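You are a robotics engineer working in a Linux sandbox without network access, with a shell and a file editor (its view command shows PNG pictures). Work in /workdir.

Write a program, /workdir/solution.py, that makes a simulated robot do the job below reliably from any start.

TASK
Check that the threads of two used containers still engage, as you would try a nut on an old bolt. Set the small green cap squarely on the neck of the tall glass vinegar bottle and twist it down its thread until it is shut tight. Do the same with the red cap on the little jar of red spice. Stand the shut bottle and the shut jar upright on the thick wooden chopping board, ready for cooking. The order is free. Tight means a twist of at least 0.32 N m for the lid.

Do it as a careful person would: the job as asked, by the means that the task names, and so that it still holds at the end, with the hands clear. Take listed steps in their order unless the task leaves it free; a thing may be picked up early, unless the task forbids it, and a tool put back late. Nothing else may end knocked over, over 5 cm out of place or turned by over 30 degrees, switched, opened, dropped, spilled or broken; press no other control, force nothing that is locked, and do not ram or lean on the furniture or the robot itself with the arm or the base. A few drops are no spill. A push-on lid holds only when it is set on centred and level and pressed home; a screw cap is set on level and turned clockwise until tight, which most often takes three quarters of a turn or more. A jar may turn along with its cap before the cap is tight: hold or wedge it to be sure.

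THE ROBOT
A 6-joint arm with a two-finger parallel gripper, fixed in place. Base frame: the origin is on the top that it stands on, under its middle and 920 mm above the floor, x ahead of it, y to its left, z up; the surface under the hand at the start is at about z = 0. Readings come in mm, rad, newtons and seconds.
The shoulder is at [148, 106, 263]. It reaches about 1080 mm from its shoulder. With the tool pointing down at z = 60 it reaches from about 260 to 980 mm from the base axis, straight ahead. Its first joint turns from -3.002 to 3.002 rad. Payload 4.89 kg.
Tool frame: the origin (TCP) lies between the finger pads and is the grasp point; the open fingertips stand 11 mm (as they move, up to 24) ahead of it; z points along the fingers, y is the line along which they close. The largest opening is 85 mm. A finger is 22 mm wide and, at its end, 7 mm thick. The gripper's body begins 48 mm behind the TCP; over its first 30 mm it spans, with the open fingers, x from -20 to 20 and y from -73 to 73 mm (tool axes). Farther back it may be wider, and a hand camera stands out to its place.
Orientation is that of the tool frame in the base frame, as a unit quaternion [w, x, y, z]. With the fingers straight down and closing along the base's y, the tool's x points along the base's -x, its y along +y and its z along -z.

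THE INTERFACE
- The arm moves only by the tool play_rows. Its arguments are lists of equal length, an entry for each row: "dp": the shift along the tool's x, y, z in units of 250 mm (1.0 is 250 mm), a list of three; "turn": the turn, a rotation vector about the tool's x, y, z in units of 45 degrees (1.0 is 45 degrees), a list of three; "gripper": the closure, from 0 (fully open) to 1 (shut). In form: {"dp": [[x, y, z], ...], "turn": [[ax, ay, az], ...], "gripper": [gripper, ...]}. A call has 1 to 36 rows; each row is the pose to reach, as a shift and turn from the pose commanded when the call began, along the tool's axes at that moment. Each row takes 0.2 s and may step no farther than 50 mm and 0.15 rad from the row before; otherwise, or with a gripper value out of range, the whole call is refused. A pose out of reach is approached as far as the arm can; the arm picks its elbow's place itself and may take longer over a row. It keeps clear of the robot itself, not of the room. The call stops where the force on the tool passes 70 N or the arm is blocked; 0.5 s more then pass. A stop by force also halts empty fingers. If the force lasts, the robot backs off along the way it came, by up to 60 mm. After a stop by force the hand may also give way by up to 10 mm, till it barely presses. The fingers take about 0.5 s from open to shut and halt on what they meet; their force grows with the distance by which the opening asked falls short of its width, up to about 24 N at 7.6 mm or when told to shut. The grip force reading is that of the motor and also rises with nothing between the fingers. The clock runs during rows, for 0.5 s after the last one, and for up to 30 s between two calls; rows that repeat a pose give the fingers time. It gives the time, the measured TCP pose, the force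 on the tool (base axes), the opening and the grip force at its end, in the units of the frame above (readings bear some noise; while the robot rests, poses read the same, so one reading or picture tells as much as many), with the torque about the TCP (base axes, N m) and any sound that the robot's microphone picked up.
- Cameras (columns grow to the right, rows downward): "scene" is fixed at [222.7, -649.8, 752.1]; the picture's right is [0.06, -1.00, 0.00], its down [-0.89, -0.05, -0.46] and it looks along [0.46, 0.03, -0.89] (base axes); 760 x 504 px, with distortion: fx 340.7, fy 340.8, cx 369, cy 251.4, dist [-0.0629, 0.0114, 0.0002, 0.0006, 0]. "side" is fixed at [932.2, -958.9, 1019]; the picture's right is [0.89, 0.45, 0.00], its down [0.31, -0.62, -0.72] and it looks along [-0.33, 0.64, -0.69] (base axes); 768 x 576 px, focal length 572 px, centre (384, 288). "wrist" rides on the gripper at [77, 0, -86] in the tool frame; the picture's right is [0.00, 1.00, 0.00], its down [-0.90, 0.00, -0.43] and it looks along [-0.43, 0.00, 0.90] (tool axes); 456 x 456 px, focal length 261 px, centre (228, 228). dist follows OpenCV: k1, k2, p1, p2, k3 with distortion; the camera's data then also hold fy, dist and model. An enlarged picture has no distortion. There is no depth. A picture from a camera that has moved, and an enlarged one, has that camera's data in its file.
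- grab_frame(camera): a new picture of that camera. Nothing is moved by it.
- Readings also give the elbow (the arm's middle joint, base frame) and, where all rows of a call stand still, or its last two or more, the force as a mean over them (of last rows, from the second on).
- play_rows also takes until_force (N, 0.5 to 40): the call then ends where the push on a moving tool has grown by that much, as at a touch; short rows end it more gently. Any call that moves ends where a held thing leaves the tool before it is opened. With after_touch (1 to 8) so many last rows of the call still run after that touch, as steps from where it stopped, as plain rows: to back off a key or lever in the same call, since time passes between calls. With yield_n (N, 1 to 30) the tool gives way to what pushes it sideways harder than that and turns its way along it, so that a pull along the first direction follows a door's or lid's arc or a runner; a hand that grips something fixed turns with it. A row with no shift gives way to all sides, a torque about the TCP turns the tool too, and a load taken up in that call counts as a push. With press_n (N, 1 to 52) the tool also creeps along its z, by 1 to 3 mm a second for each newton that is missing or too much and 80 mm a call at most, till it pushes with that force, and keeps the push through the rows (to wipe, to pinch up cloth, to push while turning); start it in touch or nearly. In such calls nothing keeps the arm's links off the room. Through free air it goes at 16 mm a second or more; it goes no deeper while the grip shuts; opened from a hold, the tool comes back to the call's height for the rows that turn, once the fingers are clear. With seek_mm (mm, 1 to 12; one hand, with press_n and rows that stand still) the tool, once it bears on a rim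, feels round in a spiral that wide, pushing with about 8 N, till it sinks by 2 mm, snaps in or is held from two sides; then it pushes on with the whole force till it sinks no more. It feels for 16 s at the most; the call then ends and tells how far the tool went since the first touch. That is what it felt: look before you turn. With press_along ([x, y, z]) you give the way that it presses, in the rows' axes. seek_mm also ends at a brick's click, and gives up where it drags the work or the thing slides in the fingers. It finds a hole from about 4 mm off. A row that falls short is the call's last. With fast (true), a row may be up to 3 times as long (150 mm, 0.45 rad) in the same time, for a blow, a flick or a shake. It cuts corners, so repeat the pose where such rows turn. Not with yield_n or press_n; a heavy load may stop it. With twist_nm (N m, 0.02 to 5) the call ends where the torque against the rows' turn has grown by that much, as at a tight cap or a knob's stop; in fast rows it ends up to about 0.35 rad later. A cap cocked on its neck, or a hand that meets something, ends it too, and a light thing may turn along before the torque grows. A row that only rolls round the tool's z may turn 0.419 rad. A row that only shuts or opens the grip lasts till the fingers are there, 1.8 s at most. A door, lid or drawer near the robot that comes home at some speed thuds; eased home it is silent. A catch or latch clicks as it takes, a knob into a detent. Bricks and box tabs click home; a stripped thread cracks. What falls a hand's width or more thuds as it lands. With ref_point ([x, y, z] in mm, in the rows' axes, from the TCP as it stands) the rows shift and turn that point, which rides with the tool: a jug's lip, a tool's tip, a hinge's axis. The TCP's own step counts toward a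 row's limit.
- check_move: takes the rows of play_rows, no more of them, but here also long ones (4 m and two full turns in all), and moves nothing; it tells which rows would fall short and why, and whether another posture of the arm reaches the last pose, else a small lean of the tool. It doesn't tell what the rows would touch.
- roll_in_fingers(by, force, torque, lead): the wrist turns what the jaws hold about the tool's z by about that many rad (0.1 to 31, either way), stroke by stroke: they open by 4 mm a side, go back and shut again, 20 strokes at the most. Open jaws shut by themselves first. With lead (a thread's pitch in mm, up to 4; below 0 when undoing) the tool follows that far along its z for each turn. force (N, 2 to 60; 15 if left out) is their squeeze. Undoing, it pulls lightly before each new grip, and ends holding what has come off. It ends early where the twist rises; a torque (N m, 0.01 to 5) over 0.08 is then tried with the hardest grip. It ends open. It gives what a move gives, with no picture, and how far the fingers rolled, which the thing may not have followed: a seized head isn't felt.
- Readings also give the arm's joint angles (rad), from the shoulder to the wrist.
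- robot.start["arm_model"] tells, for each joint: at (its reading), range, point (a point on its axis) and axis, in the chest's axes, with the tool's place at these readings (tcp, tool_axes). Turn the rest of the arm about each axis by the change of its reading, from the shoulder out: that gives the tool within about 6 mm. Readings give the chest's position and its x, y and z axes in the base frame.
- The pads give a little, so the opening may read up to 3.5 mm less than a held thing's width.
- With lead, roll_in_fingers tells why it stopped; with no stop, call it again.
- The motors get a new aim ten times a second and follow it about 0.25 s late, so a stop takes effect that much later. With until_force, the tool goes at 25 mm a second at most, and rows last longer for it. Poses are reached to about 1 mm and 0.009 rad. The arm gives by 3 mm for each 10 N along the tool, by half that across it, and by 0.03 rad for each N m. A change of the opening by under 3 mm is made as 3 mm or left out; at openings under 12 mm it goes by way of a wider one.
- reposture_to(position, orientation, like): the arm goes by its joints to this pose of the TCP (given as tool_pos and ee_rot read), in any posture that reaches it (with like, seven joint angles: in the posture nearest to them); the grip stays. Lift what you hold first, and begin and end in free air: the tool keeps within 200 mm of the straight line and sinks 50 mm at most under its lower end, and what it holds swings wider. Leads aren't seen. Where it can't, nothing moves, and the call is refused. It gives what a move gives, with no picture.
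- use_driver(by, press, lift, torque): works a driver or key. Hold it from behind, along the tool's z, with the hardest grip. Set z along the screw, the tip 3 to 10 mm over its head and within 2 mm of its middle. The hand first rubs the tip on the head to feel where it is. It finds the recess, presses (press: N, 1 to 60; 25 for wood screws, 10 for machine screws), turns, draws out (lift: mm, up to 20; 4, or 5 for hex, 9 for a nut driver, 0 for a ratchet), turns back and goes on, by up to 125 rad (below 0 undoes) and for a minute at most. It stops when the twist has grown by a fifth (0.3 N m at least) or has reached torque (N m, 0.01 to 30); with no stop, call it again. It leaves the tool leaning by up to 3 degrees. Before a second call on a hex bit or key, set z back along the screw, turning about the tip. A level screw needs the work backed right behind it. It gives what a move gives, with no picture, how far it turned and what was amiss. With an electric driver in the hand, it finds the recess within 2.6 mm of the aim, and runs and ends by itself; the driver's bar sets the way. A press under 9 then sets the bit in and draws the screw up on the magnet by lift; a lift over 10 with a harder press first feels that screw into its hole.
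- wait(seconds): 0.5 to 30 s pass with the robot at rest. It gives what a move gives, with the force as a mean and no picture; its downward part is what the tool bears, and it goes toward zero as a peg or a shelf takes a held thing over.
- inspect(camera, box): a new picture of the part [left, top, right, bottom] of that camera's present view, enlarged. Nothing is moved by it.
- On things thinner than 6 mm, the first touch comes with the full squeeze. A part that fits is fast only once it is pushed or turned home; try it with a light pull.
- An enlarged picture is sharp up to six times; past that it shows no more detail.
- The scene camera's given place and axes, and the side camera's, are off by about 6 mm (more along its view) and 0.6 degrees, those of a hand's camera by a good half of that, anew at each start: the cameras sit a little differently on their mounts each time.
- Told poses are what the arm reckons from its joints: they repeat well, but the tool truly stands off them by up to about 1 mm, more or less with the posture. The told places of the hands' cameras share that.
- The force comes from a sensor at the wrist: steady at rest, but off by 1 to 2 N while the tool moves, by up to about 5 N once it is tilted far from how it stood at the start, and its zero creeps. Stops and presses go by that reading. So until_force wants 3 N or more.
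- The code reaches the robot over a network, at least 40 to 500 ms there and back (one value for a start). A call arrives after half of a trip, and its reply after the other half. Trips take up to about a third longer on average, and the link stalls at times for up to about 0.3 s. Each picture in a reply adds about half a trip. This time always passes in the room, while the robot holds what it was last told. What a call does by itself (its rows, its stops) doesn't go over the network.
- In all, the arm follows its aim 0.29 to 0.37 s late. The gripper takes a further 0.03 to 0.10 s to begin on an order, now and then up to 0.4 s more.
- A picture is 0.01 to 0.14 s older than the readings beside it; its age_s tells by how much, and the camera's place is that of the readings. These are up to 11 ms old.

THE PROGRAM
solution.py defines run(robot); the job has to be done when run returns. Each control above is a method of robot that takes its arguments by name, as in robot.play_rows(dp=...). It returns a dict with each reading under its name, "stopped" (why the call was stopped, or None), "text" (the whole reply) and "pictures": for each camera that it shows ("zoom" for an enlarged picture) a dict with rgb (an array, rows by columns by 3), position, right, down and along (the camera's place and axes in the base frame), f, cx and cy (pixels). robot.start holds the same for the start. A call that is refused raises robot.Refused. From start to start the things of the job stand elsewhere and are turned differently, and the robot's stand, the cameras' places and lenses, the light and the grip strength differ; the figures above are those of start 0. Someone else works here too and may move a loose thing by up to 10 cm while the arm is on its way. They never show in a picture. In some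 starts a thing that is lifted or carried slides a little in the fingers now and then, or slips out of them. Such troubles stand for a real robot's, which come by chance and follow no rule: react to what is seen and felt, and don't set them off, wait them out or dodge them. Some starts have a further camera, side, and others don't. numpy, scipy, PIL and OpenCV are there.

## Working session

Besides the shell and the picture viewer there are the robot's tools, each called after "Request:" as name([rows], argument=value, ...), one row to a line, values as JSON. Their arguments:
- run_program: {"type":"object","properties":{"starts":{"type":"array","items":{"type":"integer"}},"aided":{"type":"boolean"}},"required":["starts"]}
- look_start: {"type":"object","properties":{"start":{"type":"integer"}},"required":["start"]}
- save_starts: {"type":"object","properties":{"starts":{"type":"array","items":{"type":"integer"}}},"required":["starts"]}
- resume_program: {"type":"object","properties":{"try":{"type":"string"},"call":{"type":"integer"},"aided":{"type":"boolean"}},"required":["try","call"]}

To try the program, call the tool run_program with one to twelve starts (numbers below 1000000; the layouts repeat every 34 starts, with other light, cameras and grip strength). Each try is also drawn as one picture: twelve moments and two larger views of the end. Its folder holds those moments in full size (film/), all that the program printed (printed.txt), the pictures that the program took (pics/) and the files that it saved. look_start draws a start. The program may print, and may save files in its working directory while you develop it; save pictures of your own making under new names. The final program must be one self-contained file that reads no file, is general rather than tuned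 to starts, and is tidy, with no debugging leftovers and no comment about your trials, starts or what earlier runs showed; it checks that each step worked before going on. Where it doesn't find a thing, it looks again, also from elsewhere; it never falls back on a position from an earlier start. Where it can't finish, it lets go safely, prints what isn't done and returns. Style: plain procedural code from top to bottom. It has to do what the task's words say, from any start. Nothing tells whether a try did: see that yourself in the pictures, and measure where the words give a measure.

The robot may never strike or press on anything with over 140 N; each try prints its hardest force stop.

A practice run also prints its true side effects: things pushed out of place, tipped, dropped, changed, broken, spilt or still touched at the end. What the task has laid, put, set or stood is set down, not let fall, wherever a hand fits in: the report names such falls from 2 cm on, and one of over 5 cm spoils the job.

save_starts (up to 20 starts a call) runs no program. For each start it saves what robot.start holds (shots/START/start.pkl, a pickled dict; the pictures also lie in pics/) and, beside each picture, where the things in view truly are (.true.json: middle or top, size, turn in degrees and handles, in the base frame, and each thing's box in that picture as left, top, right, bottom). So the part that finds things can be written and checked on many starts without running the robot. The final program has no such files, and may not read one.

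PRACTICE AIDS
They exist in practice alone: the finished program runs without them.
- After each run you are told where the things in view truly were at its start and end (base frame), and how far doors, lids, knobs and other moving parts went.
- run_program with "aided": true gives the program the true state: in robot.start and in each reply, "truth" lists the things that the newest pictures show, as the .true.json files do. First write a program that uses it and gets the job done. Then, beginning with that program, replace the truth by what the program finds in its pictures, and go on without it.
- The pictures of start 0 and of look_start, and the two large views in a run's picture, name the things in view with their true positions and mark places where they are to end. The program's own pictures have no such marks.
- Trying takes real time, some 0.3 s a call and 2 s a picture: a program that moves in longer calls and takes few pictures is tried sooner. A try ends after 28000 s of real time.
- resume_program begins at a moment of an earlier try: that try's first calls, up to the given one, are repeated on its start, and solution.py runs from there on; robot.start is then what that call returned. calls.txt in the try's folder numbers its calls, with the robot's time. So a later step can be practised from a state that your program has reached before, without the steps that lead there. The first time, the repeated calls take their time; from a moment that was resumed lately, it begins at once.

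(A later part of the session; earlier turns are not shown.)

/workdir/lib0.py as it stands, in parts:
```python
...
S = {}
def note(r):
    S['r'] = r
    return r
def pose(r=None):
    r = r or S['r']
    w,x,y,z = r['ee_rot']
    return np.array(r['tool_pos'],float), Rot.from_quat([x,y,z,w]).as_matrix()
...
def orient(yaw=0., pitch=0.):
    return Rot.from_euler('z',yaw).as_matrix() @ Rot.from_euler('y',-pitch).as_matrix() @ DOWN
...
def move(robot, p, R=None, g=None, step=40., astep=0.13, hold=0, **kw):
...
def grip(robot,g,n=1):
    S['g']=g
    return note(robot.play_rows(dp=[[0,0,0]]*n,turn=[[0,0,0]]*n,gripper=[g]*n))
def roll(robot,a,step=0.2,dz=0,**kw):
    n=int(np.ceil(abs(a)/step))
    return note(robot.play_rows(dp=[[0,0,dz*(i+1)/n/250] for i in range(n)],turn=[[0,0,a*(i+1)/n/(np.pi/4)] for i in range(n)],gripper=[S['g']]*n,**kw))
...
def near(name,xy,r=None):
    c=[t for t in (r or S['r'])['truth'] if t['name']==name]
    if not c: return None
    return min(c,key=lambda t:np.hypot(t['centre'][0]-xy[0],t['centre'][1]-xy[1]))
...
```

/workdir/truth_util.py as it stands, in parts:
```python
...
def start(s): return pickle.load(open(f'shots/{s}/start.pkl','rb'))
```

```bash
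cd /workdir; d=$(ls -d runs/* | tail -1); echo $d; cat $d/printed.txt | sed -e "s/'name': //; s/'centre': //; s/foot_top_z/ftz/" | cut -c1-260
```

```text
runs/004_start9
start t 0.0 p [471.1 161.7 427.1] yaw -0.000 z [ 0.  0. -1.] F [0.0, 0.0, 0.0] M [0.0, 0.0, 0.0] gap 85.3 gf 0.2 stop None ['scene', 'wrist', 'side']
a t 3.2 p [ 449.5 -100.2   60. ] yaw -0.000 z [ 0.  0. -1.] F [-0.2, -0.2, 0.5] M [0.01, -0.02, 0.01] gap 85.3 gf 0.0 stop None []
touch 0.00 t 9.1 p [ 449.9 -100.    11. ] yaw -0.000 z [ 0.  0. -1.] F [0.7, -0.5, 0.2] M [0.1, 0.06, 0.0] gap 85.3 gf 0.1 stop stopped in row 13: the force on the tool changed by as much as was asked; the commanded pose now lies on the row's line, as far alon
      >> stopped in row 13: the force on the tool changed by as much as was asked; the commanded pose now lies on the row's line, as far along as the tool got
touch 0.30 t 15.6 p [449.6 -99.9  18.9] yaw -0.000 z [ 0.  0. -1.] F [0.1, -0.3, 1.2] M [0.07, 0.05, 0.0] gap 60.1 gf 0.1 stop stopped in row 9: the force on the tool changed by as much as was asked; the commanded pose now lies on the row's line, as far along 
      >> stopped in row 9: the force on the tool changed by as much as was asked; the commanded pose now lies on the row's line, as far along as the tool got
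touch 0.50 t 21.7 p [ 450.5 -100.1   22.2] yaw -0.000 z [ 0.  0. -1.] F [0.3, -0.2, 1.1] M [0.02, 0.02, -0.01] gap 42.1 gf 0.1 stop stopped in row 7: the force on the tool changed by as much as was asked; the commanded pose now lies on the row's line, as far a
      >> stopped in row 7: the force on the tool changed by as much as was asked; the commanded pose now lies on the row's line, as far along as the tool got
touch 0.62 t 27.9 p [450.3 -99.9  23.2] yaw -0.000 z [ 0.  0. -1.] F [0.7, 0.3, 0.4] M [-0.05, 0.12, 0.0] gap 32.0 gf 0.0 stop stopped in row 7: the force on the tool changed by as much as was asked; the commanded pose now lies on the row's line, as far along 
      >> stopped in row 7: the force on the tool changed by as much as was asked; the commanded pose now lies on the row's line, as far along as the tool got
touch 1.00 t 34.0 p [ 449.9 -100.8   24. ] yaw -0.000 z [ 0.  0. -1.] F [0.6, -0.7, 1.3] M [0.08, 0.08, 0.0] gap 0.0 gf 18.9 stop stopped in row 7: the force on the tool changed by as much as was asked; the commanded pose now lies on the row's line, as far alo
      >> stopped in row 7: the force on the tool changed by as much as was asked; the commanded pose now lies on the row's line, as far along as the tool got
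at cap t 40.0 p [530.3 -49.8  25.2] yaw -0.000 z [ 0.  0. -1.] F [0.3, -0.5, -0.2] M [0.08, 0.04, 0.01] gap 64.0 gf 0.1 stop None []
grip t 41.4 p [530.4 -49.7  25.3] yaw -0.000 z [ 0.01 -0.   -1.  ] F [0.3, 0.1, 0.2] M [-0.01, 0.03, 0.0] gap 38.7 gf 24.8 stop None []
      >> mean force: [0.13, -0.12, 0.25]
up t 43.3 p [529.6 -50.6 149.9] yaw -0.000 z [-0.  0. -1.] F [0.2, -0.5, -0.9] M [0.06, 0.04, 0.0] gap 38.7 gf 25.1 stop None []
w t 44.7 p [529.7 -50.6 149.8] yaw -0.000 z [-0.01  0.   -1.  ] F [0.0, 0.2, -0.4] M [-0.03, 0.0, 0.0] gap 38.7 gf 24.3 stop None []
      >> mean force: [0.02, -0.16, -0.63]
over t 47.2 p [497.3  81.3 135. ] yaw 0.000 z [ 0.01  0.   -1.  ] F [0.4, -1.1, -0.7] M [0.15, 0.06, 0.01] gap 38.7 gf 24.9 stop None []
        T {'spice jar', [497.0, 81.0, 50.0], 'yaw': 126.0, 'tilt': 0, 'ftz': [0.0, 100.0]}
        T {'lid', [497.0, 81.0, 119.0], 'yaw': 180.0, 'tilt': 0, 'ftz': [110.0, 128.0]}
over t 48.7 p [497.5  81.  135. ] yaw 0.000 z [-0.01 -0.   -1.  ] F [0.7, -0.4, -0.7] M [0.06, 0.1, 0.0] gap 38.7 gf 24.8 stop None []
        T {'spice jar', [497.0, 81.0, 50.0], 'yaw': 126.0, 'tilt': 0, 'ftz': [0.0, 100.0]}
        T {'lid', [497.0, 81.0, 119.0], 'yaw': 180.0, 'tilt': 1, 'ftz': [109.0, 128.0]}
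touch t 52.2 p [497.5  80.6 114. ] yaw 0.000 z [-0.01 -0.   -1.  ] F [0.2, 0.3, 0.6] M [-0.04, 0.1, 0.0] gap 38.7 gf 25.1 stop stopped in row 13: the force on the tool changed by as much as was asked; the commanded pose now lies on the row's line, as far along
      >> stopped in row 13: the force on the tool changed by as much as was asked; the commanded pose now lies on the row's line, as far along as the tool got
        T {'spice jar', [496.0, 81.0, 50.0], 'yaw': 126.0, 'tilt': 1, 'ftz': [0.0, 101.0]}
        T {'lid', [497.0, 81.0, 98.0], 'yaw': 180.0, 'tilt': 1, 'ftz': [88.0, 107.0]}
press t 54.7 p [498.   80.6 114. ] yaw 0.000 z [-0.01 -0.   -1.  ] F [-2.6, -0.1, 13.9] M [0.09, 0.33, -0.01] gap 38.7 gf 25.2 stop None []
      >> mean force: [-1.56, -0.04, 9.72]
        T {'spice jar', [496.0, 81.0, 50.0], 'yaw': 126.0, 'tilt': 1, 'ftz': [0.0, 101.0]}
        T {'lid', [497.0, 81.0, 98.0], 'yaw': 180.0, 'tilt': 1, 'ftz': [88.0, 107.0]}
roll t 57.1 p [497.9  80.6 113.6] yaw -0.547 z [-0.   -0.01 -1.  ] F [-3.8, -0.3, 17.1] M [0.14, 0.22, 0.04] gap 38.7 gf 24.4 stop None []
        T {'spice jar', [497.0, 81.0, 50.0], 'yaw': 124.0, 'tilt': 1, 'ftz': [0.0, 101.0]}
        T {'lid', [497.0, 81.0, 97.0], 'yaw': 149.0, 'tilt': 1, 'ftz': [88.0, 107.0]}
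roll t 59.3 p [498.2  80.2 113.4] yaw -1.094 z [-0. -0. -1.] F [-0.8, 1.3, 14.5] M [0.15, 0.3, 0.03] gap 38.7 gf 25.0 stop None []
        T {'spice jar', [497.0, 81.0, 50.0], 'yaw': 120.0, 'tilt': 1, 'ftz': [0.0, 100.0]}
        T {'lid', [498.0, 81.0, 97.0], 'yaw': 117.0, 'tilt': 1, 'ftz': [88.0, 106.0]}
roll t 61.5 p [498.1  80.1 113. ] yaw -1.644 z [-0. -0. -1.] F [-1.9, 1.5, 14.1] M [0.18, 0.23, 0.01] gap 38.7 gf 24.8 stop None []
        T {'spice jar', [498.0, 81.0, 50.0], 'yaw': 117.0, 'tilt': 1, 'ftz': [0.0, 100.0]}
        T {'lid', [498.0, 81.0, 97.0], 'yaw': 86.0, 'tilt': 1, 'ftz': [87.0, 106.0]}
roll t 63.6 p [497.8  80.5 112.5] yaw -2.195 z [-0. -0. -1.] F [-0.1, 1.6, 12.9] M [0.05, 0.21, 0.03] gap 38.7 gf 25.1 stop None []
        T {'spice jar', [498.0, 81.0, 50.0], 'yaw': 115.0, 'tilt': 0, 'ftz': [0.0, 100.0]}
        T {'lid', [498.0, 81.0, 96.0], 'yaw': 54.0, 'tilt': 1, 'ftz': [87.0, 105.0]}
roll t 65.9 p [498.1  80.8 112.1] yaw -2.749 z [ 0.  0. -1.] F [-1.2, 2.1, 16.0] M [0.04, 0.1, 0.04] gap 38.7 gf 24.7 stop None []
        T {'spice jar', [498.0, 81.0, 50.0], 'yaw': 114.0, 'tilt': 0, 'ftz': [0.0, 100.0]}
        T {'lid', [498.0, 81.0, 96.0], 'yaw': 23.0, 'tilt': 0, 'ftz': [87.0, 105.0]}
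open t 68.2 p [498.5  80.8 112.1] yaw -2.749 z [ 0.  0. -1.] F [0.2, -0.5, -0.1] M [0.07, 0.01, 0.0] gap 59.5 gf 0.1 stop None []
      >> mean force: [0.18, -0.18, 0.11]
back t 71.8 p [497.   80.6 106.4] yaw 2.255 z [-0.  0. -1.] F [0.6, 0.1, 0.0] M [-0.02, 0.07, 0.0] gap 59.5 gf 0.2 stop None []
grip t 73.9 p [497.3  80.6 106.8] yaw 2.251 z [-0.  0. -1.] F [0.0, -0.6, 0.5] M [0.02, 0.15, 0.0] gap 38.7 gf 24.3 stop None []
      >> mean force: [0.16, -0.26, 0.51]
roll t 76.0 p [498.6  80.3 106.1] yaw 1.702 z [-0.  0. -1.] F [-0.2, 2.3, 14.5] M [-0.04, 0.19, 0.04] gap 38.7 gf 25.3 stop None []
        T {'spice jar', [499.0, 80.0, 50.0], 'yaw': 111.0, 'tilt': 0, 'ftz': [0.0, 100.0]}
        T {'lid', [499.0, 80.0, 96.0], 'yaw': -9.0, 'tilt': 0, 'ftz': [86.0, 105.0]}
roll t 78.2 p [498.6  80.2 105.7] yaw 1.155 z [ 0.  0. -1.] F [1.3, 0.0, 14.7] M [0.13, 0.2, 0.03] gap 38.7 gf 24.6 stop None []
        T {'spice jar', [499.0, 80.0, 50.0], 'yaw': 110.0, 'tilt': 0, 'ftz': [0.0, 100.0]}
        T {'lid', [498.0, 80.0, 95.0], 'yaw': -40.0, 'tilt': 1, 'ftz': [86.0, 105.0]}
roll t 80.4 p [498.7  80.1 105.5] yaw 0.601 z [ 0.01  0.   -1.  ] F [1.2, -0.1, 14.2] M [0.13, 0.17, 0.02] gap 38.7 gf 24.8 stop None []
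        T {'spice jar', [499.0, 80.0, 50.0], 'yaw': 109.0, 'tilt': 0, 'ftz': [0.0, 100.0]}
        T {'lid', [498.0, 80.0, 95.0], 'yaw': -72.0, 'tilt': 1, 'ftz': [86.0, 104.0]}
roll t 82.6 p [497.9  80.7 104.9] yaw 0.056 z [-0.  0. -1.] F [-0.9, -0.3, 15.5] M [0.1, 0.2, 0.1] gap 38.7 gf 24.2 stop None []
        T {'spice jar', [497.0, 81.0, 50.0], 'yaw': 88.0, 'tilt': 0, 'ftz': [0.0, 100.0]}
        T {'lid', [497.0, 81.0, 95.0], 'yaw': -103.0, 'tilt': 0, 'ftz': [86.0, 104.0]}
roll t 84.8 p [498.6  80.  105.2] yaw -0.497 z [ 0.  0. -1.] F [-0.8, -1.4, 13.5] M [-0.04, -0.01, 0.1] gap 38.7 gf 25.0 stop None []
        T {'spice jar', [498.0, 80.0, 50.0], 'yaw': 57.0, 'tilt': 0, 'ftz': [0.0, 100.0]}
        T {'lid', [498.0, 80.0, 95.0], 'yaw': -135.0, 'tilt': 0, 'ftz': [86.0, 104.0]}
roll t 86.9 p [498.7  80.1 105.1] yaw -1.045 z [ 0. -0. -1.] F [0.1, -2.2, 14.1] M [0.12, 0.12, 0.09] gap 38.7 gf 24.9 stop None []
        T {'spice jar', [498.0, 80.0, 50.0], 'yaw': 26.0, 'tilt': 0, 'ftz': [0.0, 100.0]}
        T {'lid', [498.0, 81.0, 95.0], 'yaw': -166.0, 'tilt': 0, 'ftz': [86.0, 104.0]}
roll t 89.2 p [498.9  80.1 105.1] yaw -1.593 z [ 0.01 -0.01 -1.  ] F [0.3, -1.4, 13.9] M [-0.03, 0.03, 0.11] gap 38.7 gf 24.9 stop None []
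        T {'spice jar', [499.0, 81.0, 50.0], 'yaw': -5.0, 'tilt': 0, 'ftz': [0.0, 100.0]}
        T {'lid', [499.0, 81.0, 95.0], 'yaw': 163.0, 'tilt': 0, 'ftz': [86.0, 104.0]}
roll t 91.5 p [498.8  80.1 105.1] yaw -2.147 z [ 0. -0. -1.] F [1.1, -0.6, 14.5] M [0.12, -0.02, 0.07] gap 38.7 gf 24.3 stop None []
        T {'spice jar', [499.0, 81.0, 50.0], 'yaw': -37.0, 'tilt': 0, 'ftz': [0.0, 100.0]}
        T {'lid', [499.0, 81.0, 95.0], 'yaw': 131.0, 'tilt': 0, 'ftz': [86.0, 104.0]}
roll t 93.7 p [499.   80.3 105.1] yaw -2.694 z [-0. -0. -1.] F [-1.8, -1.2, 17.7] M [0.1, 0.15, 0.09] gap 38.7 gf 24.7 stop None []
        T {'spice jar', [499.0, 80.0, 50.0], 'yaw': -68.0, 'tilt': 0, 'ftz': [0.0, 100.0]}
        T {'lid', [499.0, 80.0, 95.0], 'yaw': 100.0, 'tilt': 0, 'ftz': [86.0, 104.0]}
open t 95.7 p [499.1  80.2 105.1] yaw -2.696 z [-0. -0. -1.] F [0.3, -0.5, -0.4] M [0.08, 0.03, 0.01] gap 59.5 gf 0.0 stop None []
      >> mean force: [0.2, -0.34, -0.29]
back t 99.2 p [497.1  80.4  98.2] yaw 2.304 z [-0.  0. -1.] F [0.4, -0.6, 0.5] M [0.09, 0.05, 0.0] gap 59.5 gf 0.0 stop None []
grip t 100.6 p [497.2  80.4  98.5] yaw 2.301 z [-0. -0. -1.] F [-0.1, -0.5, 0.5] M [0.02, 0.17, -0.01] gap 38.7 gf 24.5 stop None []
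      >> mean force: [0.23, -0.47, 0.71]
roll t 102.8 p [499.9  79.2  95.9] yaw 1.752 z [ 0.01 -0.01 -1.  ] F [2.0, -3.1, 27.7] M [-0.21, 0.2, 0.14] gap 38.5 gf 25.1 stop None []
        T {'spice jar', [501.0, 77.0, 50.0], 'yaw': -94.0, 'tilt': 1, 'ftz': [0.0, 100.0]}
        T {'lid', [500.0, 78.0, 95.0], 'yaw': 72.0, 'tilt': 1, 'ftz': [85.0, 104.0]}
roll t 104.9 p [499.6  79.6  96. ] yaw 1.210 z [-0.   -0.01 -1.  ] F [-2.8, -0.9, 31.1] M [0.07, 0.27, 0.13] gap 38.5 gf 24.7 stop None []
        T {'spice jar', [499.0, 78.0, 50.0], 'yaw': -125.0, 'tilt': 0, 'ftz': [0.0, 100.0]}
        T {'lid', [499.0, 78.0, 95.0], 'yaw': 41.0, 'tilt': 0, 'ftz': [86.0, 104.0]}
roll t 107.1 p [499.9  79.8  95.9] yaw 0.656 z [ 0.   -0.01 -1.  ] F [-1.1, -2.3, 30.6] M [0.03, 0.22, 0.16] gap 38.5 gf 25.0 stop None []
        T {'spice jar', [498.0, 79.0, 50.0], 'yaw': -157.0, 'tilt': 0, 'ftz': [0.0, 100.0]}
        T {'lid', [498.0, 79.0, 95.0], 'yaw': 9.0, 'tilt': 0, 'ftz': [86.0, 104.0]}
roll t 109.3 p [500.1  79.8  95.8] yaw 0.108 z [ 0. -0. -1.] F [-1.7, 0.9, 31.6] M [-0.01, 0.21, 0.19] gap 38.5 gf 25.0 stop None []
        T {'spice jar', [498.0, 80.0, 50.0], 'yaw': 172.0, 'tilt': 0, 'ftz': [0.0, 100.0]}
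        T {'lid', [498.0, 80.0, 95.0], 'yaw': -22.0, 'tilt': 0, 'ftz': [86.0, 104.0]}
roll t 111.5 p [500.3  79.7  95.6] yaw -0.443 z [ 0.01 -0.01 -1.  ] F [0.7, -3.4, 30.1] M [-0.01, 0.16, 0.15] gap 38.5 gf 24.8 stop None []
        T {'spice jar', [499.0, 80.0, 50.0], 'yaw': 140.0, 'tilt': 0, 'ftz': [0.0, 100.0]}
        T {'lid', [499.0, 80.0, 95.0], 'yaw': -54.0, 'tilt': 0, 'ftz': [86.0, 104.0]}
roll t 113.8 p [500.5  79.6  95.6] yaw -0.993 z [ 0. -0. -1.] F [0.6, -1.1, 30.5] M [0.17, 0.23, 0.1] gap 38.5 gf 25.3 stop None []
        T {'spice jar', [500.0, 81.0, 50.0], 'yaw': 109.0, 'tilt': 0, 'ftz': [0.0, 100.0]}
        T {'lid', [500.0, 81.0, 95.0], 'yaw': -85.0, 'tilt': 0, 'ftz': [86.0, 104.0]}
roll t 116.0 p [499.7  79.6  95.4] yaw -1.545 z [ 0.   -0.01 -1.  ] F [-1.8, -2.1, 30.7] M [0.06, 0.15, 0.19] gap 38.5 gf 24.6 stop None []
        T {'spice jar', [500.0, 81.0, 50.0], 'yaw': 77.0, 'tilt': 0, 'ftz': [0.0, 100.0]}
        T {'lid', [500.0, 81.0, 95.0], 'yaw': -117.0, 'tilt': 0, 'ftz': [86.0, 104.0]}
roll t 118.1 p [499.7  79.6  95.4] yaw -2.094 z [ 0.01 -0.   -1.  ] F [1.1, -0.7, 28.6] M [0.1, 0.29, 0.12] gap 38.5 gf 24.4 stop None []
        T {'spice jar', [501.0, 81.0, 50.0], 'yaw': 46.0, 'tilt': 0, 'ftz': [0.0, 100.0]}
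        T {'lid', [501.0, 81.0, 95.0], 'yaw': -148.0, 'tilt': 0, 'ftz': [86.0, 104.0]}
roll t 120.3 p [500.4  80.6  95.5] yaw -2.646 z [ 0.01 -0.   -1.  ] F [0.0, 0.3, 29.9] M [0.14, 0.05, 0.1] gap 38.5 gf 24.8 stop None []
        T {'spice jar', [502.0, 81.0, 50.0], 'yaw': 14.0, 'tilt': 0, 'ftz': [0.0, 100.0]}
        T {'lid', [502.0, 81.0, 95.0], 'yaw': -180.0, 'tilt': 0, 'ftz': [86.0, 104.0]}
open t 122.7 p [500.4  80.7  95.2] yaw -2.649 z [ 0.01  0.   -1.  ] F [0.4, -0.8, -1.0] M [0.11, 0.05, 0.01] gap 84.8 gf 0.0 stop None []
      >> mean force: [0.08, -1.0, -0.45]
```

```bash
cd /workdir; cat >> lib0.py <<'E'
def brief(tag,xy,name='spice jar'):
    r=S['r']; p,R=pose()
    j=near(name,xy); l=near('lid',xy)
    s=''
    if j and l: s='J %s y%d t%d L %s t%d rel %d'%(j['centre'],j['yaw'],j['tilt'],l['centre'],l['tilt'],(l['yaw']-j['yaw'])%360)
    print(tag,'p',p,'yaw %.2f'%np.arctan2(-R[0,1],R[1,1]),'F',r['ft_force'],'M',r['moment'],'gap',r['finger_gap'],s,(r['stopped'] or '')[:70])
def goto(robot,p,R=None,**kw):
    move(robot,p,R,**kw); return move(robot,p,R,**kw)
E
cat lib0.py > solution.py; cat >> solution.py <<'E'
def test(robot,xy,z):
    for n in (20,35,45,52):
        note(robot.play_rows(dp=[[0,0,0]]*5,turn=[[0,0,0]]*5,gripper=[1]*5,press_n=n)); brief('press%d'%n,xy)
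        for i in range(2):
            roll(robot,0.25,step=0.05,press_n=n); brief('  roll',xy)
    grip(robot,0.3); move(robot,[*xy,z+150]); goto(robot,[*xy,z+150],orient(1.5)); brief('free',xy)
def carry(robot,xy,z,to,z2):
    t=near('spice jar',xy)['centre']
    move(robot,[t[0],t[1],z+110],orient(1.5)); grip(robot,1); move(robot,[t[0],t[1],200],orient(1.5)); brief('lift',xy)
    move(robot,[*to,200],orient(1.5));move(robot,[*to,z2+122],orient(1.5)); move(robot,[*to,z2+100],orient(1.5),step=2,until_force=4); brief('set',to)
def run(robot):
    note(robot.start)
    note(robot.grab_frame(camera='wrist')|{k:v for k,v in robot.start.items() if k not in('truth','pictures')})
    goto(robot,[502,81,150],orient(1.5),g=0.3)
    carry(robot,[502,81],0,[450,-50],0); test(robot,[450,-50],0)
    carry(robot,[450,-50],0,[380,-250],40); test(robot,[380,-250],40)
    carry(robot,[380,-250],40,[760,-290],2); robot.grab_frame(camera='wrist'); test(robot,[760,-290],2)
E
```

```text
(no output)
```

Request:
resume_program(try="runs/004_start9", call=66, aided=true)

```text
start 9: the program crashed; ended at 1648 s after 1072 calls; force stops 0; side effects: none; picture: runs/005_start9/film.png
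truly, at the start (base frame, mm): vinegar bottle middle [708.0, -61.0, 117.0], turned 69.0 degrees; spice jar middle [497.0, 81.0, 50.0], turned 126.0 degrees; chopping board middle [422.0, -410.0, 20.0], turned 180.0 degrees
truly, at the end (base frame, mm): vinegar bottle middle [708.0, -61.0, 117.0], turned 69.0 degrees; spice jar middle [502.0, 81.0, 50.0], turned 14.0 degrees; chopping board middle [422.0, -410.0, 20.0], turned 180.0 degrees; peeled potato middle [569.0, -290.0, 63.0], turned -161.0 degrees; woven placemat middle [853.0, -391.0, 1.0], its own corners [[1048.0, -151.0, 1.0], [658.0, -151.0, 1.0], [658.0, -631.0, 1.0], [1048.0, -631.0, 1.0]], 100% lying open; glass water bowl middle [432.0, -410.0, 83.0], turned -180.0 degrees; lid middle [780.0, -50.0, 9.0], turned 180.0 degrees
-290],2)
    ~~~~~^^^^^^^^^^^^^^^^^^^^^^^^^^^^^^^^^^
  File "solution.py", line 69, in carry
    move(robot,[*to,200],orient(1.5));move(robot,[*to,z2+122],orient(1.5)); move(robot,[*to,z2+100],orient(1.5),step=2,until_force=4); brief('set',to)
                                                                            ~~~~^^^^^^^^^^^^^^^^^^^^^^^^^^^^^^^^^^^^^^^^^^^^^^^^^^^^^
  File "solution.py", line 32, in move
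    return move(robot,p,R,g,step,astep,hold,**kw)
  File "solution.py", line 32, in move
    return move(robot,p,R,g,step,astep,hold,**kw)
  File "solution.py", line 32, in move
    return move(robot,p,R,g,step,astep,hold,**kw)
  [Previous line repeated 983 more times]
  File "solution.py", line 31, in move
    move(robot,p0+R0@d*f,R0@Rot.from_rotvec(rv*f).as_matrix(),g,step,astep,0,**kw)
    ~~~~^^^^^^^^^^^^^^^^^^^^^^^^^^^^^^^^^^^^^^^^^^^^^^^^^^^^^^^^^^^^^^^^^^^^^^^^^^
  File "solution.py", line 34, in move
    return note(robot.play_rows(dp=[list(d*f/250) for f in fs],turn=[list(rv*f/(np.pi/4)) for f in fs],gripper=[g]*len(fs),**kw))
                ~~~~~~~~~~~~~~~^^^^^^^^^^^^^^^^^^^^^^^^^^^^^^^^^^^^^^^^^^^^^^^^^^^^^^^^^^^^^^^^^^^^^^^^^^^^^^^^^^^^^^^^^^^^^^^^^
    ~~~~~~~~~^^^^^^^^^^^^^^^^^^^^^^^^^^^^^^^^^^^^^^^^^^^^^^^^^^^^^^^^^^^^^^^^^^^^^^^^^^^^^^^^^^^^
    for chunk in iterable:
                 ^^^^^^^^
    yield from _iterencode_dict(o, _current_indent_level)
    yield from chunks
    yield from chunks
    yield from chunks
    yield buf + _floatstr(value)
                ~~~~~~~~~^^^^^^^
RecursionError: maximum recursion depth exceeded
```

```bash
cd /workdir; cat > last <<'E'
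#!/bin/bash
d=$(ls -d runs/* | tail -1); echo $d; cat $d/printed.txt | sed -e "s/'name': //; s/'centre': //; s/foot_top_z/ftz/; s/\.0\b//g" | cut -c1-${1:-220}
E
chmod +x last; ./last
```

```text
runs/005_start9
lift p [495.9  77.5 178.6] yaw 3.09 F [0.2, -0.3, -0.7] M [0.04, 0.03, 0] gap 0 J [502, 81, 50] y14 t0 L [502, 81, 95] t0 rel 166 
set p [465.9  -9.8 153.7] yaw 2.77 F [-0.2, -0.1, -0.9] M [0.03, -0.02, 0] gap 0 J [502, 81, 50] y14 t0 L [502, 81, 95] t0 rel 166 
press20 p [467.   -7.  123.5] yaw 2.77 F [-0.3, -0.3, -0.1] M [0.04, -0.05, 0] gap 0 J [502, 81, 50] y14 t0 L [502, 81, 95] t0 rel 166 
  roll p [466.2  -9.  122.6] yaw 2.77 F [0.6, 0.2, -0.6] M [-0.02, 0.08, 0.02] gap 0 J [502, 81, 50] y14 t0 L [502, 81, 95] t0 rel 166 
  roll p [466.   -9.7 122.7] yaw 2.77 F [0, -0.3, -0.1] M [0.04, 0, 0.01] gap 0 J [502, 81, 50] y14 t0 L [502, 81, 95] t0 rel 166 
press35 p [465.2  -9.3 109.8] yaw 2.76 F [-0.1, -0.8, -1] M [0.12, -0.03, 0.01] gap 0 J [502, 81, 50] y14 t0 L [502, 81, 95] t0 rel 166 
  roll p [465.1 -10.4 109.1] yaw 2.76 F [0.5, -0.4, -0.4] M [0.06, 0.07, 0.02] gap 0 J [502, 81, 50] y14 t0 L [502, 81, 95] t0 rel 166 
  roll p [464.3 -11.2 109. ] yaw 2.76 F [-0.1, -1, -0.5] M [0.14, -0.01, 0.01] gap 0 J [502, 81, 50] y14 t0 L [502, 81, 95] t0 rel 166 
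press45 p [464.4 -11.   94.2] yaw 2.76 F [-0.4, -0.6, 0] M [0.07, -0.06, -0.01] gap 0 J [502, 81, 50] y14 t0 L [502, 81, 95] t0 rel 166 
  roll p [464.3 -11.9  93.3] yaw 2.77 F [-0.2, -0.3, -0.5] M [0.05, -0.04, -0.01] gap 0 J [502, 81, 50] y14 t0 L [502, 81, 95] t0 rel 166 
  roll p [463.6 -13.   93.2] yaw 2.76 F [-0.1, -0.4, -1] M [0.06, -0.03, -0.01] gap 0 J [502, 81, 50] y14 t0 L [502, 81, 95] t0 rel 166 
press52 p [462.9 -11.8  78.4] yaw 2.76 F [0.3, -0.5, -0.3] M [0.06, 0.03, 0.02] gap 0 J [502, 81, 50] y14 t0 L [502, 81, 95] t0 rel 166 
  roll p [462.3 -13.7  77.6] yaw 2.76 F [0.1, -0.1, -0.7] M [0.02, 0.01, 0] gap 0 J [502, 81, 50] y14 t0 L [502, 81, 95] t0 rel 166 
  roll p [461.9 -14.7  77.6] yaw 2.76 F [0, 0.2, -0.3] M [-0.03, 0, 0.01] gap 0 J [502, 81, 50] y14 t0 L [502, 81, 95] t0 rel 166 
free p [449.1 -51.1 150.2] yaw 2.65 F [0.2, -0.6, -1.5] M [0.11, 0.02, 0.01] gap 60.1 J [502, 81, 50] y14 t0 L [502, 81, 95] t0 rel 166 
lift p [448.7 -52.1 150.1] yaw 2.65 F [0.4, -0.1, -0.8] M [0.02, 0.05, 0.02] gap 0 J [502, 81, 50] y14 t0 L [502, 81, 95] t0 rel 166 
set p [ 380.3 -182.8  144.8] yaw 2.20 F [0.6, 0, -0.3] M [-0.01, 0.08, 0] gap 0 J [502, 81, 50] y14 t0 L [502, 81, 95] t0 rel 166 
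press20 p [ 382.6 -180.1  121.7] yaw 2.20 F [-0.4, -0.6, -0.8] M [0.08, -0.08, 0] gap 0 J [502, 81, 50] y14 t0 L [502, 81, 95] t0 rel 166 
  roll p [ 381.5 -181.   121.7] yaw 2.20 F [-0.2, -1.1, -1.2] M [0.16, -0.05, 0.02] gap 0 J [502, 81, 50] y14 t0 L [502, 81, 95] t0 rel 166 
  roll p [ 380.5 -181.6  120.9] yaw 2.20 F [0.5, -1.4, -0.8] M [0.2, 0.04, 0.02] gap 0 J [502, 81, 50] y14 t0 L [502, 81, 95] t0 rel 166 
press35 p [ 380.1 -181.3  112.2] yaw 2.20 F [-0.3, -0.6, -0.4] M [0.09, -0.04, 0] gap 0 J [502, 81, 50] y14 t0 L [502, 81, 95] t0 rel 166 
  roll p [ 378.6 -181.7  112.7] yaw 2.19 F [0.2, -0.5, -0.7] M [0.06, 0, 0.01] gap 0 J [502, 81, 50] y14 t0 L [502, 81, 95] t0 rel 166 
  roll p [ 378.4 -182.7  111.4] yaw 2.19 F [0.7, -0.7, -0.2] M [0.09, 0.09, 0.03] gap 0 J [502, 81, 50] y14 t0 L [502, 81, 95] t0 rel 166 
press45 p [ 377.3 -182.   102.9] yaw 2.19 F [-0.5, -0.9, -0.3] M [0.11, -0.08, 0] gap 0 J [502, 81, 50] y14 t0 L [502, 81, 95] t0 rel 166 
  roll p [ 377. -183.  102.] yaw 2.19 F [0, -0.6, 0.3] M [0.06, 0, 0.01] gap 0 J [502, 81, 50] y14 t0 L [502, 81, 95] t0 rel 166 
  roll p [ 375.5 -183.7  102.1] yaw 2.18 F [0.3, -0.5, -1] M [0.08, 0.02, 0.01] gap 0 J [502, 81, 50] y14 t0 L [502, 81, 95] t0 rel 166 
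press52 p [ 375.1 -182.5   92.9] yaw 2.18 F [0.4, -0.5, -0.8] M [0.08, 0.03, 0.01] gap 0 J [502, 81, 50] y14 t0 L [502, 81, 95] t0 rel 166 
  roll p [ 374.7 -183.6   92.9] yaw 2.18 F [0.3, -1, -0.8] M [0.16, 0.02, 0.01] gap 0 J [502, 81, 50] y14 t0 L [502, 81, 95] t0 rel 166 
  roll p [ 373.6 -184.4   91.8] yaw 2.17 F [0.4, -0.3, -1.3] M [0.07, 0.03, 0] gap 0 J [502, 81, 50] y14 t0 L [502, 81, 95] t0 rel 166 
free p [ 378.3 -249.8  190.6] yaw 2.11 F [0.7, -0.4, -1.1] M [0.07, 0.07, 0.01] gap 60.1 J [502, 81, 50] y14 t0 L [502, 81, 95] t0 rel 166 
lift p [ 378.1 -246.   189.8] yaw 2.11 F [-0.1, -0.6, -1.3] M [0.1, -0.06, 0.01] gap 0 J [502, 81, 50] y14 t0 L [502, 81, 95] t0 rel 166 
Traceback (most recent call last):
  File "solution.py", line 76, in run
    carry(robot,[380,-250],40,[760,-290],2); robot.grab_frame(camera='wrist'); test(robot,[760,-290],2)
    ~~~~~^^^^^^^^^^^^^^^^^^^^^^^^^^^^^^^^^^
  File "solution.py", line 69, in carry
    move(robot,[*to,200],orient(1.5));move(robot,[*to,z2+122],orient(1.5)); move(robot,[*to,z2+100],orient(1.5),step=2,until_force=4); brief('set',to)
                                                                            ~~~~^^^^^^^^^^^^^^^^^^^^^^^^^^^^^^^^^^^^^^^^^^^^^^^^^^^^^
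  File "solution.py", line 32, in move
    return move(robot,p,R,g,step,astep,hold,**kw)
  File "solution.py", line 32, in move
    return move(robot,p,R,g,step,astep,hold,**kw)
  File "solution.py", line 32, in move
    return move(robot,p,R,g,step,astep,hold,**kw)
  File "solution.py", line 31, in move
    move(robot,p0+R0@d*f,R0@Rot.from_rotvec(rv*f).as_matrix(),g,step,astep,0,**kw)
    ~~~~^^^^^^^^^^^^^^^^^^^^^^^^^^^^^^^^^^^^^^^^^^^^^^^^^^^^^^^^^^^^^^^^^^^^^^^^^^
  File "solution.py", line 34, in move
    return note(robot.play_rows(dp=[list(d*f/250) for f in fs],turn=[list(rv*f/(np.pi/4)) for f in fs],gripper=[g]*len(fs),**kw))
                ~~~~~~~~~~~~~~~^^^^^^^^^^^^^^^^^^^^^^^^^^^^^^^^^^^^^^^^^^^^^^^^^^^^^^^^^^^^^^^^^^^^^^^^^^^^^^^^^^^^^^^^^^^^^^^^^
RecursionError: maximum recursion depth exceeded
```

```bash
cd /workdir; cat > lib1.py <<'E'
import numpy as np, cv2, pickle, time
from scipy.spatial.transform import Rotation as Rot
np.set_printoptions(precision=1, suppress=True, linewidth=200)
from types import SimpleNamespace
H = SimpleNamespace()
DOWN = np.diag([-1.,1,-1])
def orient(yaw=0., pitch=0.):
    return Rot.from_euler('z',yaw).as_matrix() @ Rot.from_euler('y',-pitch).as_matrix() @ DOWN
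def pose():
    w,x,y,z = H.r['ee_rot']
    return np.array(H.r['tool_pos'],float), Rot.from_quat([x,y,z,w]).as_matrix()
def sync():
    H.p,H.R=pose()
    q=H.r['joint angles']
    yaw=np.arctan2(-H.R[0,1],H.R[1,1])
    H.yaw=yaw+2*np.pi*np.round((q[0]-q[6]-yaw)/(2*np.pi))
    H.pitch=np.arctan2(H.R[0,2]*np.cos(yaw)+H.R[1,2]*np.sin(yaw),-H.R[2,2])
def begin(robot):
    H.robot=robot; H.r=robot.start
    if 'tool_pos' not in H.r: H.r=robot.wait(seconds=0.5)
    H.g=1. if H.r['grip_force']>10 else float(np.clip(1-H.r['finger_gap']/85,0,1)); sync()
def play(path,**kw):
    dp=[(H.R.T@(p-H.p)/250).tolist() for p,y,t in path]
    turn=[(Rot.from_matrix(H.R.T@orient(y,t)).as_rotvec()/(np.pi/4)).tolist() for p,y,t in path]
    H.r=H.robot.play_rows(dp=dp,turn=turn,gripper=[H.g]*len(path),**kw)
    H.p,H.yaw,H.pitch=path[-1]; H.R=orient(H.yaw,H.pitch)
    if H.r['stopped'] or 'out of reach' in H.r['text']:
        sync(); return False
    return True
def move(p=None,yaw=None,pitch=None,step=40.,astep=0.13,hold=0,**kw):
    p=H.p if p is None else np.array(p,float)
    yaw=H.yaw if yaw is None else yaw; pitch=H.pitch if pitch is None else pitch
    p0,y0,t0=H.p,H.yaw,H.pitch
    n=int(max(1,np.ceil(np.linalg.norm(p-p0)/step),np.ceil(np.hypot(yaw-y0,pitch-t0)/astep)))
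    path=[(p0+(p-p0)*f,y0+(yaw-y0)*f,t0+(pitch-t0)*f) for f in [(i+1)/n for i in range(n)]+[1]*hold]
    for i in range(0,len(path),36):
        if not play(path[i:i+36],**kw): return False
    return True
def goto(p,yaw=None,pitch=None,**kw):
    yaw=H.yaw if yaw is None else yaw; pitch=H.pitch if pitch is None else pitch
    for k in range(3):
        if not move(p,yaw,pitch,**kw): return False
        m,R=pose()
        if np.abs(m-H.p).max()<1.1 and Rot.from_matrix(R.T@H.R).magnitude()<0.016: return True
        sync()
    return True
def grip(g,n=1):
    H.g=g
    H.r=H.robot.play_rows(dp=[[0,0,0]]*n,turn=[[0,0,0]]*n,gripper=[g]*n)
def near(name,xy,r=None):
    c=[t for t in (r or H.r).get('truth',[]) if t['name']==name]
    if not c: return None
    return min(c,key=lambda t:np.hypot(t['centre'][0]-xy[0],t['centre'][1]-xy[1]))
def brief(tag,name='spice jar'):
    r=H.r; p,R=pose()
    j=near(name,p); l=near('lid',p)
    s=''
    if j and l: s='J %s y%d t%d L %s t%d rel %d'%(j['centre'],j['yaw'],j['tilt'],l['centre'],l['tilt'],(l['yaw']-j['yaw'])%360)
    print(tag,'p',p,'yaw %.2f'%np.arctan2(-R[0,1],R[1,1]),'F',r['ft_force'],'M',r['moment'],'gap',r['finger_gap'],s,(r['stopped'] or '')[:70], 'OOR' if 'out of reach' in r['text'] else '')
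E
cat lib1.py > solution.py; cat >> solution.py <<'E'
def test(xy,z):
    for n in (20,35,45,52):
        move(hold=4,press_n=n); brief('press%d'%n)
        for i in range(2):
            move(yaw=H.yaw-0.25,astep=0.05,press_n=n); brief('  roll')
    grip(0.3); move([*xy,z+170]); goto([*xy,z+150],1.5,0); brief('free')
def carry(xy,z,to,z2):
    t=near('spice jar',xy)['centre']
    goto([t[0],t[1],z+150],1.5,0);goto([t[0],t[1],z+110]); grip(1); move([t[0],t[1],200]); brief('lift')
    move([*to,200]);move([*to,z2+122]); move([*to,z2+100],step=2,until_force=4); brief('set')
def run(robot):
    begin(robot)
    H.g=0.3
    goto([502,81,150],1.5,0)
    carry([502,81],0,[450,-50],0); test([450,-50],0)
    carry([450,-50],0,[380,-250],40); test([380,-250],40)
    carry([380,-250],40,[760,-290],2); robot.grab_frame(camera='wrist'); test([760,-290],2)
E
```

```text
(no output)
```

Request:
resume_program(try="runs/004_start9", call=66, aided=true)

```text
start 9: the program ran to its end; ended at 273 s after 71 calls; force stops 0; side effects: spice jar tipped; spice jar was dropped, not set down; picture: runs/006_start9/film.png
truly, at the start (base frame, mm): vinegar bottle middle [708.0, -61.0, 117.0], turned 69.0 degrees; spice jar middle [497.0, 81.0, 50.0], turned 126.0 degrees; chopping board middle [422.0, -410.0, 20.0], turned 180.0 degrees
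truly, at the end (base frame, mm): vinegar bottle middle [708.0, -61.0, 117.0], turned 69.0 degrees; spice jar middle [378.0, -57.0, 22.0], turned -84.0 degrees; chopping board middle [422.0, -409.0, 20.0], turned 180.0 degrees; woven placemat middle [829.0, -386.0, 2.0], its own corners [[1015.0, -159.0, 1.0], [672.0, -150.0, 1.0], [638.0, -599.0, 1.0], [1007.0, -621.0, 1.0]], 92% lying open; peeled potato middle [569.0, -290.0, 63.0], turned -161.0 degrees; lid middle [780.0, -50.0, 9.0], turned 180.0 degrees; glass water bowl middle [432.0, -410.0, 83.0], turned 180.0 degrees
49.3  190.7] yaw 1.50 F [0.0, -1.3, -0.5] M [0.18, 0.01, 0.0] gap 60.1 J [378.0, -57.0, 22.0] y-84 t90 L [334.0, -61.0, 22.0] t90 rel 180  
lift p [377.9 -56.7 199.9] yaw 1.50 F [0.5, -1.0, -0.5] M [0.13, 0.07, 0.0] gap 0.0 J [378.0, -57.0, 22.0] y-84 t90 L [334.0, -61.0, 22.0] t90 rel 180  
set p [ 759.6 -290.7  103. ] yaw 1.50 F [0.0, -0.5, -0.1] M [0.06, 0.01, 0.01] gap 0.0 J [378.0, -57.0, 22.0] y-84 t90 L [780.0, -50.0, 9.0] t0 rel 264  
press20 p [ 759.7 -290.8   73. ] yaw 1.50 F [0.8, -0.3, 0.0] M [0.04, 0.09, 0.01] gap 0.0 J [378.0, -57.0, 22.0] y-84 t90 L [780.0, -50.0, 9.0] t0 rel 264  
  roll p [ 759.6 -291.    43.5] yaw 1.25 F [0.5, -0.3, -0.3] M [0.03, 0.07, 0.0] gap 0.0 J [378.0, -57.0, 22.0] y-84 t90 L [780.0, -50.0, 9.0] t0 rel 264  
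  roll p [ 760.9 -291.8   25.6] yaw 1.00 F [-4.2, -0.3, 19.8] M [0.05, 0.1, 0.06] gap 0.0 J [378.0, -57.0, 22.0] y-84 t90 L [780.0, -50.0, 9.0] t0 rel 264  
press35 p [ 761.6 -292.    25.3] yaw 1.00 F [-8.1, 2.4, 35.6] M [0.07, 0.26, 0.05] gap 0.0 J [378.0, -57.0, 22.0] y-84 t90 L [780.0, -50.0, 9.0] t0 rel 264  
  roll p [ 762.2 -293.5   25.4] yaw 0.75 F [-4.4, 0.4, 35.4] M [0.05, 0.35, 0.09] gap 0.0 J [378.0, -57.0, 22.0] y-84 t90 L [780.0, -50.0, 9.0] t0 rel 264  
  roll p [ 762.7 -294.9   25.6] yaw 0.50 F [-3.9, -4.1, 35.0] M [-0.07, 0.18, 0.13] gap 0.0 J [378.0, -57.0, 22.0] y-84 t90 L [780.0, -50.0, 9.0] t0 rel 264  
press45 p [ 762.7 -294.9   25.5] yaw 0.50 F [-7.1, -2.0, 45.3] M [-0.04, 0.33, 0.14] gap 0.0 J [378.0, -57.0, 22.0] y-84 t90 L [780.0, -50.0, 9.0] t0 rel 264  
  roll p [ 762.7 -296.3   25.5] yaw 0.25 F [-7.0, -5.6, 44.7] M [0.0, 0.49, 0.19] gap 0.0 J [378.0, -57.0, 22.0] y-84 t90 L [780.0, -50.0, 9.0] t0 rel 264  
  roll p [ 762.7 -297.4   25.7] yaw -0.00 F [-5.9, -8.9, 45.6] M [0.03, 0.4, 0.18] gap 0.0 J [378.0, -57.0, 22.0] y-84 t90 L [780.0, -50.0, 9.0] t0 rel 264  
press52 p [ 762.7 -297.4   25.6] yaw -0.00 F [-8.0, -6.7, 52.1] M [0.02, 0.5, 0.18] gap 0.0 J [378.0, -57.0, 22.0] y-84 t90 L [780.0, -50.0, 9.0] t0 rel 264  
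  roll p [ 763.  -297.9   25.6] yaw -0.25 F [-8.0, -8.1, 52.1] M [-0.06, 0.59, 0.2] gap 0.0 J [378.0, -57.0, 22.0] y-84 t90 L [780.0, -50.0, 9.0] t0 rel 264  
  roll p [ 763.1 -298.    25.4] yaw -0.50 F [-6.1, -8.0, 51.5] M [0.16, 0.43, 0.18] gap 0.0 J [378.0, -57.0, 22.0] y-84 t90 L [780.0, -50.0, 9.0] t0 rel 264  
free p [ 759.7 -289.4  152.2] yaw 1.50 F [-0.1, -0.1, -1.0] M [0.02, -0.03, 0.0] gap 59.3 J [378.0, -57.0, 22.0] y-84 t90 L [780.0, -50.0, 9.0] t0 rel 264
```

```bash
cd /workdir; ./last
```

```text
runs/006_start9
lift p [501.8  81.1 199.7] yaw 1.50 F [0.5, -1.1, -2] M [0.15, 0.06, -0.01] gap 38.7 J [502, 81, 139] y14 t0 L [502, 81, 184] t0 rel 166  
set p [450.  -49.6 110.3] yaw 1.50 F [0, -0.2, 0.6] M [0.05, 0.06, 0.01] gap 38.7 J [450, -50, 50] y14 t0 L [450, -50, 95] t0 rel 166 stopped in row 8: the force on the tool changed by as much as was aske 
press20 p [450.5 -49.5 110.4] yaw 1.50 F [-3.8, 1.5, 18.2] M [0.15, 0.21, 0.01] gap 38.7 J [450, -50, 50] y14 t0 L [450, -50, 95] t0 rel 166  
  roll p [452.2 -50.  110.1] yaw 1.25 F [1.1, -0.6, 18.2] M [0.17, -0.02, 0.06] gap 38.7 J [452, -50, 50] y0 t0 L [452, -50, 95] t0 rel 166  
  roll p [452.2 -50.9 110.4] yaw 1.01 F [0.5, -1.3, 18.4] M [0.22, 0.15, 0.1] gap 38.7 J [452, -51, 50] y-14 t0 L [452, -51, 95] t0 rel 166  
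press35 p [452.5 -50.9 104.6] yaw 1.00 F [-0.2, 0.1, 27.9] M [0.05, 0.18, -0.03] gap 38.7 J [452, -51, 50] y-14 t0 L [452, -51, 95] t0 rel 166  
  roll p [451.8 -50.7  98.2] yaw 0.76 F [-0.9, -0.4, 28] M [0.24, 0.15, 0.12] gap 38.5 J [452, -51, 50] y-20 t0 L [452, -51, 95] t0 rel 166  
  roll p [452.3 -50.6  97.6] yaw 0.51 F [-1, -1.9, 33] M [0.14, 0.14, 0.17] gap 38.5 J [452, -51, 50] y-33 t0 L [452, -51, 95] t0 rel 165  
press45 p [452.6 -50.7  92.2] yaw 0.51 F [-1.6, -1.5, 32.7] M [0.12, 0.09, 0.03] gap 42.1 J [452, -51, 50] y-33 t0 L [452, -51, 95] t0 rel 165  
  roll p [453.6 -50.4  91.8] yaw 0.26 F [-0.7, 0.8, 43.9] M [0.31, 0.03, 0.2] gap 42.1 J [453, -51, 50] y-47 t0 L [453, -51, 95] t0 rel 165  
  roll p [454.  -50.9  91.7] yaw 0.01 F [0, 0.8, 42.6] M [0.03, 0.02, 0.19] gap 42.1 J [453, -51, 50] y-61 t0 L [453, -51, 95] t0 rel 165  
press52 p [454.1 -51.4  91.9] yaw 0.00 F [-2.1, 1.6, 51.8] M [0.18, 0.07, 0.01] gap 42.1 J [454, -51, 50] y-62 t0 L [454, -51, 95] t0 rel 166  
  roll p [454.3 -51.4  91.7] yaw -0.24 F [0.5, 0.7, 50.6] M [0.05, 0.05, 0.22] gap 42.4 J [454, -51, 50] y-75 t0 L [454, -51, 95] t0 rel 165  
  roll p [454.6 -51.8  91.7] yaw -0.49 F [0.4, 0.2, 47.2] M [0.09, -0.02, 0.21] gap 42.4 J [455, -51, 50] y-89 t0 L [454, -51, 95] t0 rel 165  
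free p [449.9 -49.6 149.9] yaw 1.50 F [-0.4, -1, -1.3] M [0.14, -0.06, 0] gap 60.1 J [455, -51, 50] y-90 t0 L [455, -51, 95] t0 rel 166  
lift p [454.6 -50.2 199.7] yaw 1.50 F [0.5, -0.5, -0.8] M [0.07, 0.07, 0] gap 14 J [376, -58, 23] y-84 t92 L [332, -63, 22] t92 rel 181 stopped in row 3: the held thing left the tool; the commanded pose is  
set p [ 380.  -250.   140.4] yaw 1.50 F [0.3, 0.1, -0.9] M [-0.02, 0.04, 0.01] gap 0 J [378, -57, 22] y-84 t90 L [334, -61, 22] t90 rel 180  
press20 p [ 380.3 -250.   110.2] yaw 1.50 F [-0.3, -0.4, 0.1] M [0.03, -0.05, 0.01] gap 0 J [378, -57, 22] y-84 t90 L [334, -61, 22] t90 rel 180  
  roll p [ 380.3 -250.4   80.8] yaw 1.25 F [0.2, 0.2, -0.4] M [-0.03, 0.03, 0.01] gap 0 J [378, -57, 22] y-84 t90 L [334, -61, 22] t90 rel 180  
  roll p [ 381.2 -251.    63.8] yaw 1.00 F [-0.4, 3.6, 25.7] M [0.13, -0.01, 0.08] gap 0 J [378, -57, 22] y-84 t90 L [334, -61, 22] t90 rel 180  
press35 p [ 381.3 -251.1   63.7] yaw 1.00 F [-2.4, 6.3, 35.1] M [0.18, 0.07, 0.06] gap 0 J [378, -57, 22] y-84 t90 L [334, -61, 22] t90 rel 180  
  roll p [ 381.6 -251.8   63.7] yaw 0.75 F [0.4, 1.5, 33.3] M [0.04, 0.09, 0.11] gap 0 J [378, -57, 22] y-84 t90 L [334, -61, 22] t90 rel 180  
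  roll p [ 382.1 -252.7   63.7] yaw 0.50 F [0.7, -1, 35.2] M [-0.04, 0, 0.14] gap 0 J [378, -57, 22] y-84 t90 L [334, -61, 22] t90 rel 180  
press45 p [ 382.1 -252.7   63.7] yaw 0.50 F [-0.5, 0.6, 44.3] M [0.1, 0.04, 0.15] gap 0 J [378, -57, 22] y-84 t90 L [334, -61, 22] t90 rel 180  
  roll p [ 382.6 -254.1   63.9] yaw 0.25 F [0.9, -2.9, 44.2] M [0.03, 0.09, 0.16] gap 0 J [378, -57, 22] y-84 t90 L [334, -61, 22] t90 rel 180  
  roll p [ 382.7 -255.9   63.7] yaw 0.00 F [4.1, -6.3, 43.1] M [-0.03, 0.35, 0.14] gap 0 J [378, -57, 22] y-84 t90 L [334, -61, 22] t90 rel 180  
press52 p [ 382.7 -255.9   63.7] yaw 0.00 F [2.8, -3.8, 52.3] M [-0.02, 0.35, 0.09] gap 0 J [378, -57, 22] y-84 t90 L [334, -61, 22] t90 rel 180  
  roll p [ 382.3 -257.5   63.6] yaw -0.25 F [-0.4, -10.3, 51.3] M [-0.14, 0.45, 0.19] gap 0 J [378, -57, 22] y-84 t90 L [334, -61, 22] t90 rel 180  
  roll p [ 381.5 -258.5   63.8] yaw -0.50 F [-1.7, -13.3, 50.8] M [0, 0.53, 0.17] gap 0 J [378, -57, 22] y-84 t90 L [334, -61, 22] t90 rel 180  
free p [ 379.3 -249.3  190.7] yaw 1.50 F [0, -1.3, -0.5] M [0.18, 0.01, 0] gap 60.1 J [378, -57, 22] y-84 t90 L [334, -61, 22] t90 rel 180  
lift p [377.9 -56.7 199.9] yaw 1.50 F [0.5, -1, -0.5] M [0.13, 0.07, 0] gap 0 J [378, -57, 22] y-84 t90 L [334, -61, 22] t90 rel 180  
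set p [ 759.6 -290.7  103. ] yaw 1.50 F [0, -0.5, -0.1] M [0.06, 0.01, 0.01] gap 0 J [378, -57, 22] y-84 t90 L [780, -50, 9] t0 rel 264  
press20 p [ 759.7 -290.8   73. ] yaw 1.50 F [0.8, -0.3, 0] M [0.04, 0.09, 0.01] gap 0 J [378, -57, 22] y-84 t90 L [780, -50, 9] t0 rel 264  
  roll p [ 759.6 -291.    43.5] yaw 1.25 F [0.5, -0.3, -0.3] M [0.03, 0.07, 0] gap 0 J [378, -57, 22] y-84 t90 L [780, -50, 9] t0 rel 264  
  roll p [ 760.9 -291.8   25.6] yaw 1.00 F [-4.2, -0.3, 19.8] M [0.05, 0.1, 0.06] gap 0 J [378, -57, 22] y-84 t90 L [780, -50, 9] t0 rel 264  
press35 p [ 761.6 -292.    25.3] yaw 1.00 F [-8.1, 2.4, 35.6] M [0.07, 0.26, 0.05] gap 0 J [378, -57, 22] y-84 t90 L [780, -50, 9] t0 rel 264  
  roll p [ 762.2 -293.5   25.4] yaw 0.75 F [-4.4, 0.4, 35.4] M [0.05, 0.35, 0.09] gap 0 J [378, -57, 22] y-84 t90 L [780, -50, 9] t0 rel 264  
  roll p [ 762.7 -294.9   25.6] yaw 0.50 F [-3.9, -4.1, 35] M [-0.07, 0.18, 0.13] gap 0 J [378, -57, 22] y-84 t90 L [780, -50, 9] t0 rel 264  
press45 p [ 762.7 -294.9   25.5] yaw 0.50 F [-7.1, -2, 45.3] M [-0.04, 0.33, 0.14] gap 0 J [378, -57, 22] y-84 t90 L [780, -50, 9] t0 rel 264  
  roll p [ 762.7 -296.3   25.5] yaw 0.25 F [-7, -5.6, 44.7] M [0, 0.49, 0.19] gap 0 J [378, -57, 22] y-84 t90 L [780, -50, 9] t0 rel 264  
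  roll p [ 762.7 -297.4   25.7] yaw -0.00 F [-5.9, -8.9, 45.6] M [0.03, 0.4, 0.18] gap 0 J [378, -57, 22] y-84 t90 L [780, -50, 9] t0 rel 264  
press52 p [ 762.7 -297.4   25.6] yaw -0.00 F [-8, -6.7, 52.1] M [0.02, 0.5, 0.18] gap 0 J [378, -57, 22] y-84 t90 L [780, -50, 9] t0 rel 264  
  roll p [ 763.  -297.9   25.6] yaw -0.25 F [-8, -8.1, 52.1] M [-0.06, 0.59, 0.2] gap 0 J [378, -57, 22] y-84 t90 L [780, -50, 9] t0 rel 264  
  roll p [ 763.1 -298.    25.4] yaw -0.50 F [-6.1, -8, 51.5] M [0.16, 0.43, 0.18] gap 0 J [378, -57, 22] y-84 t90 L [780, -50, 9] t0 rel 264  
free p [ 759.7 -289.4  152.2] yaw 1.50 F [-0.1, -0.1, -1] M [0.02, -0.03, 0] gap 59.3 J [378, -57, 22] y-84 t90 L [780, -50, 9] t0 rel 264  
```

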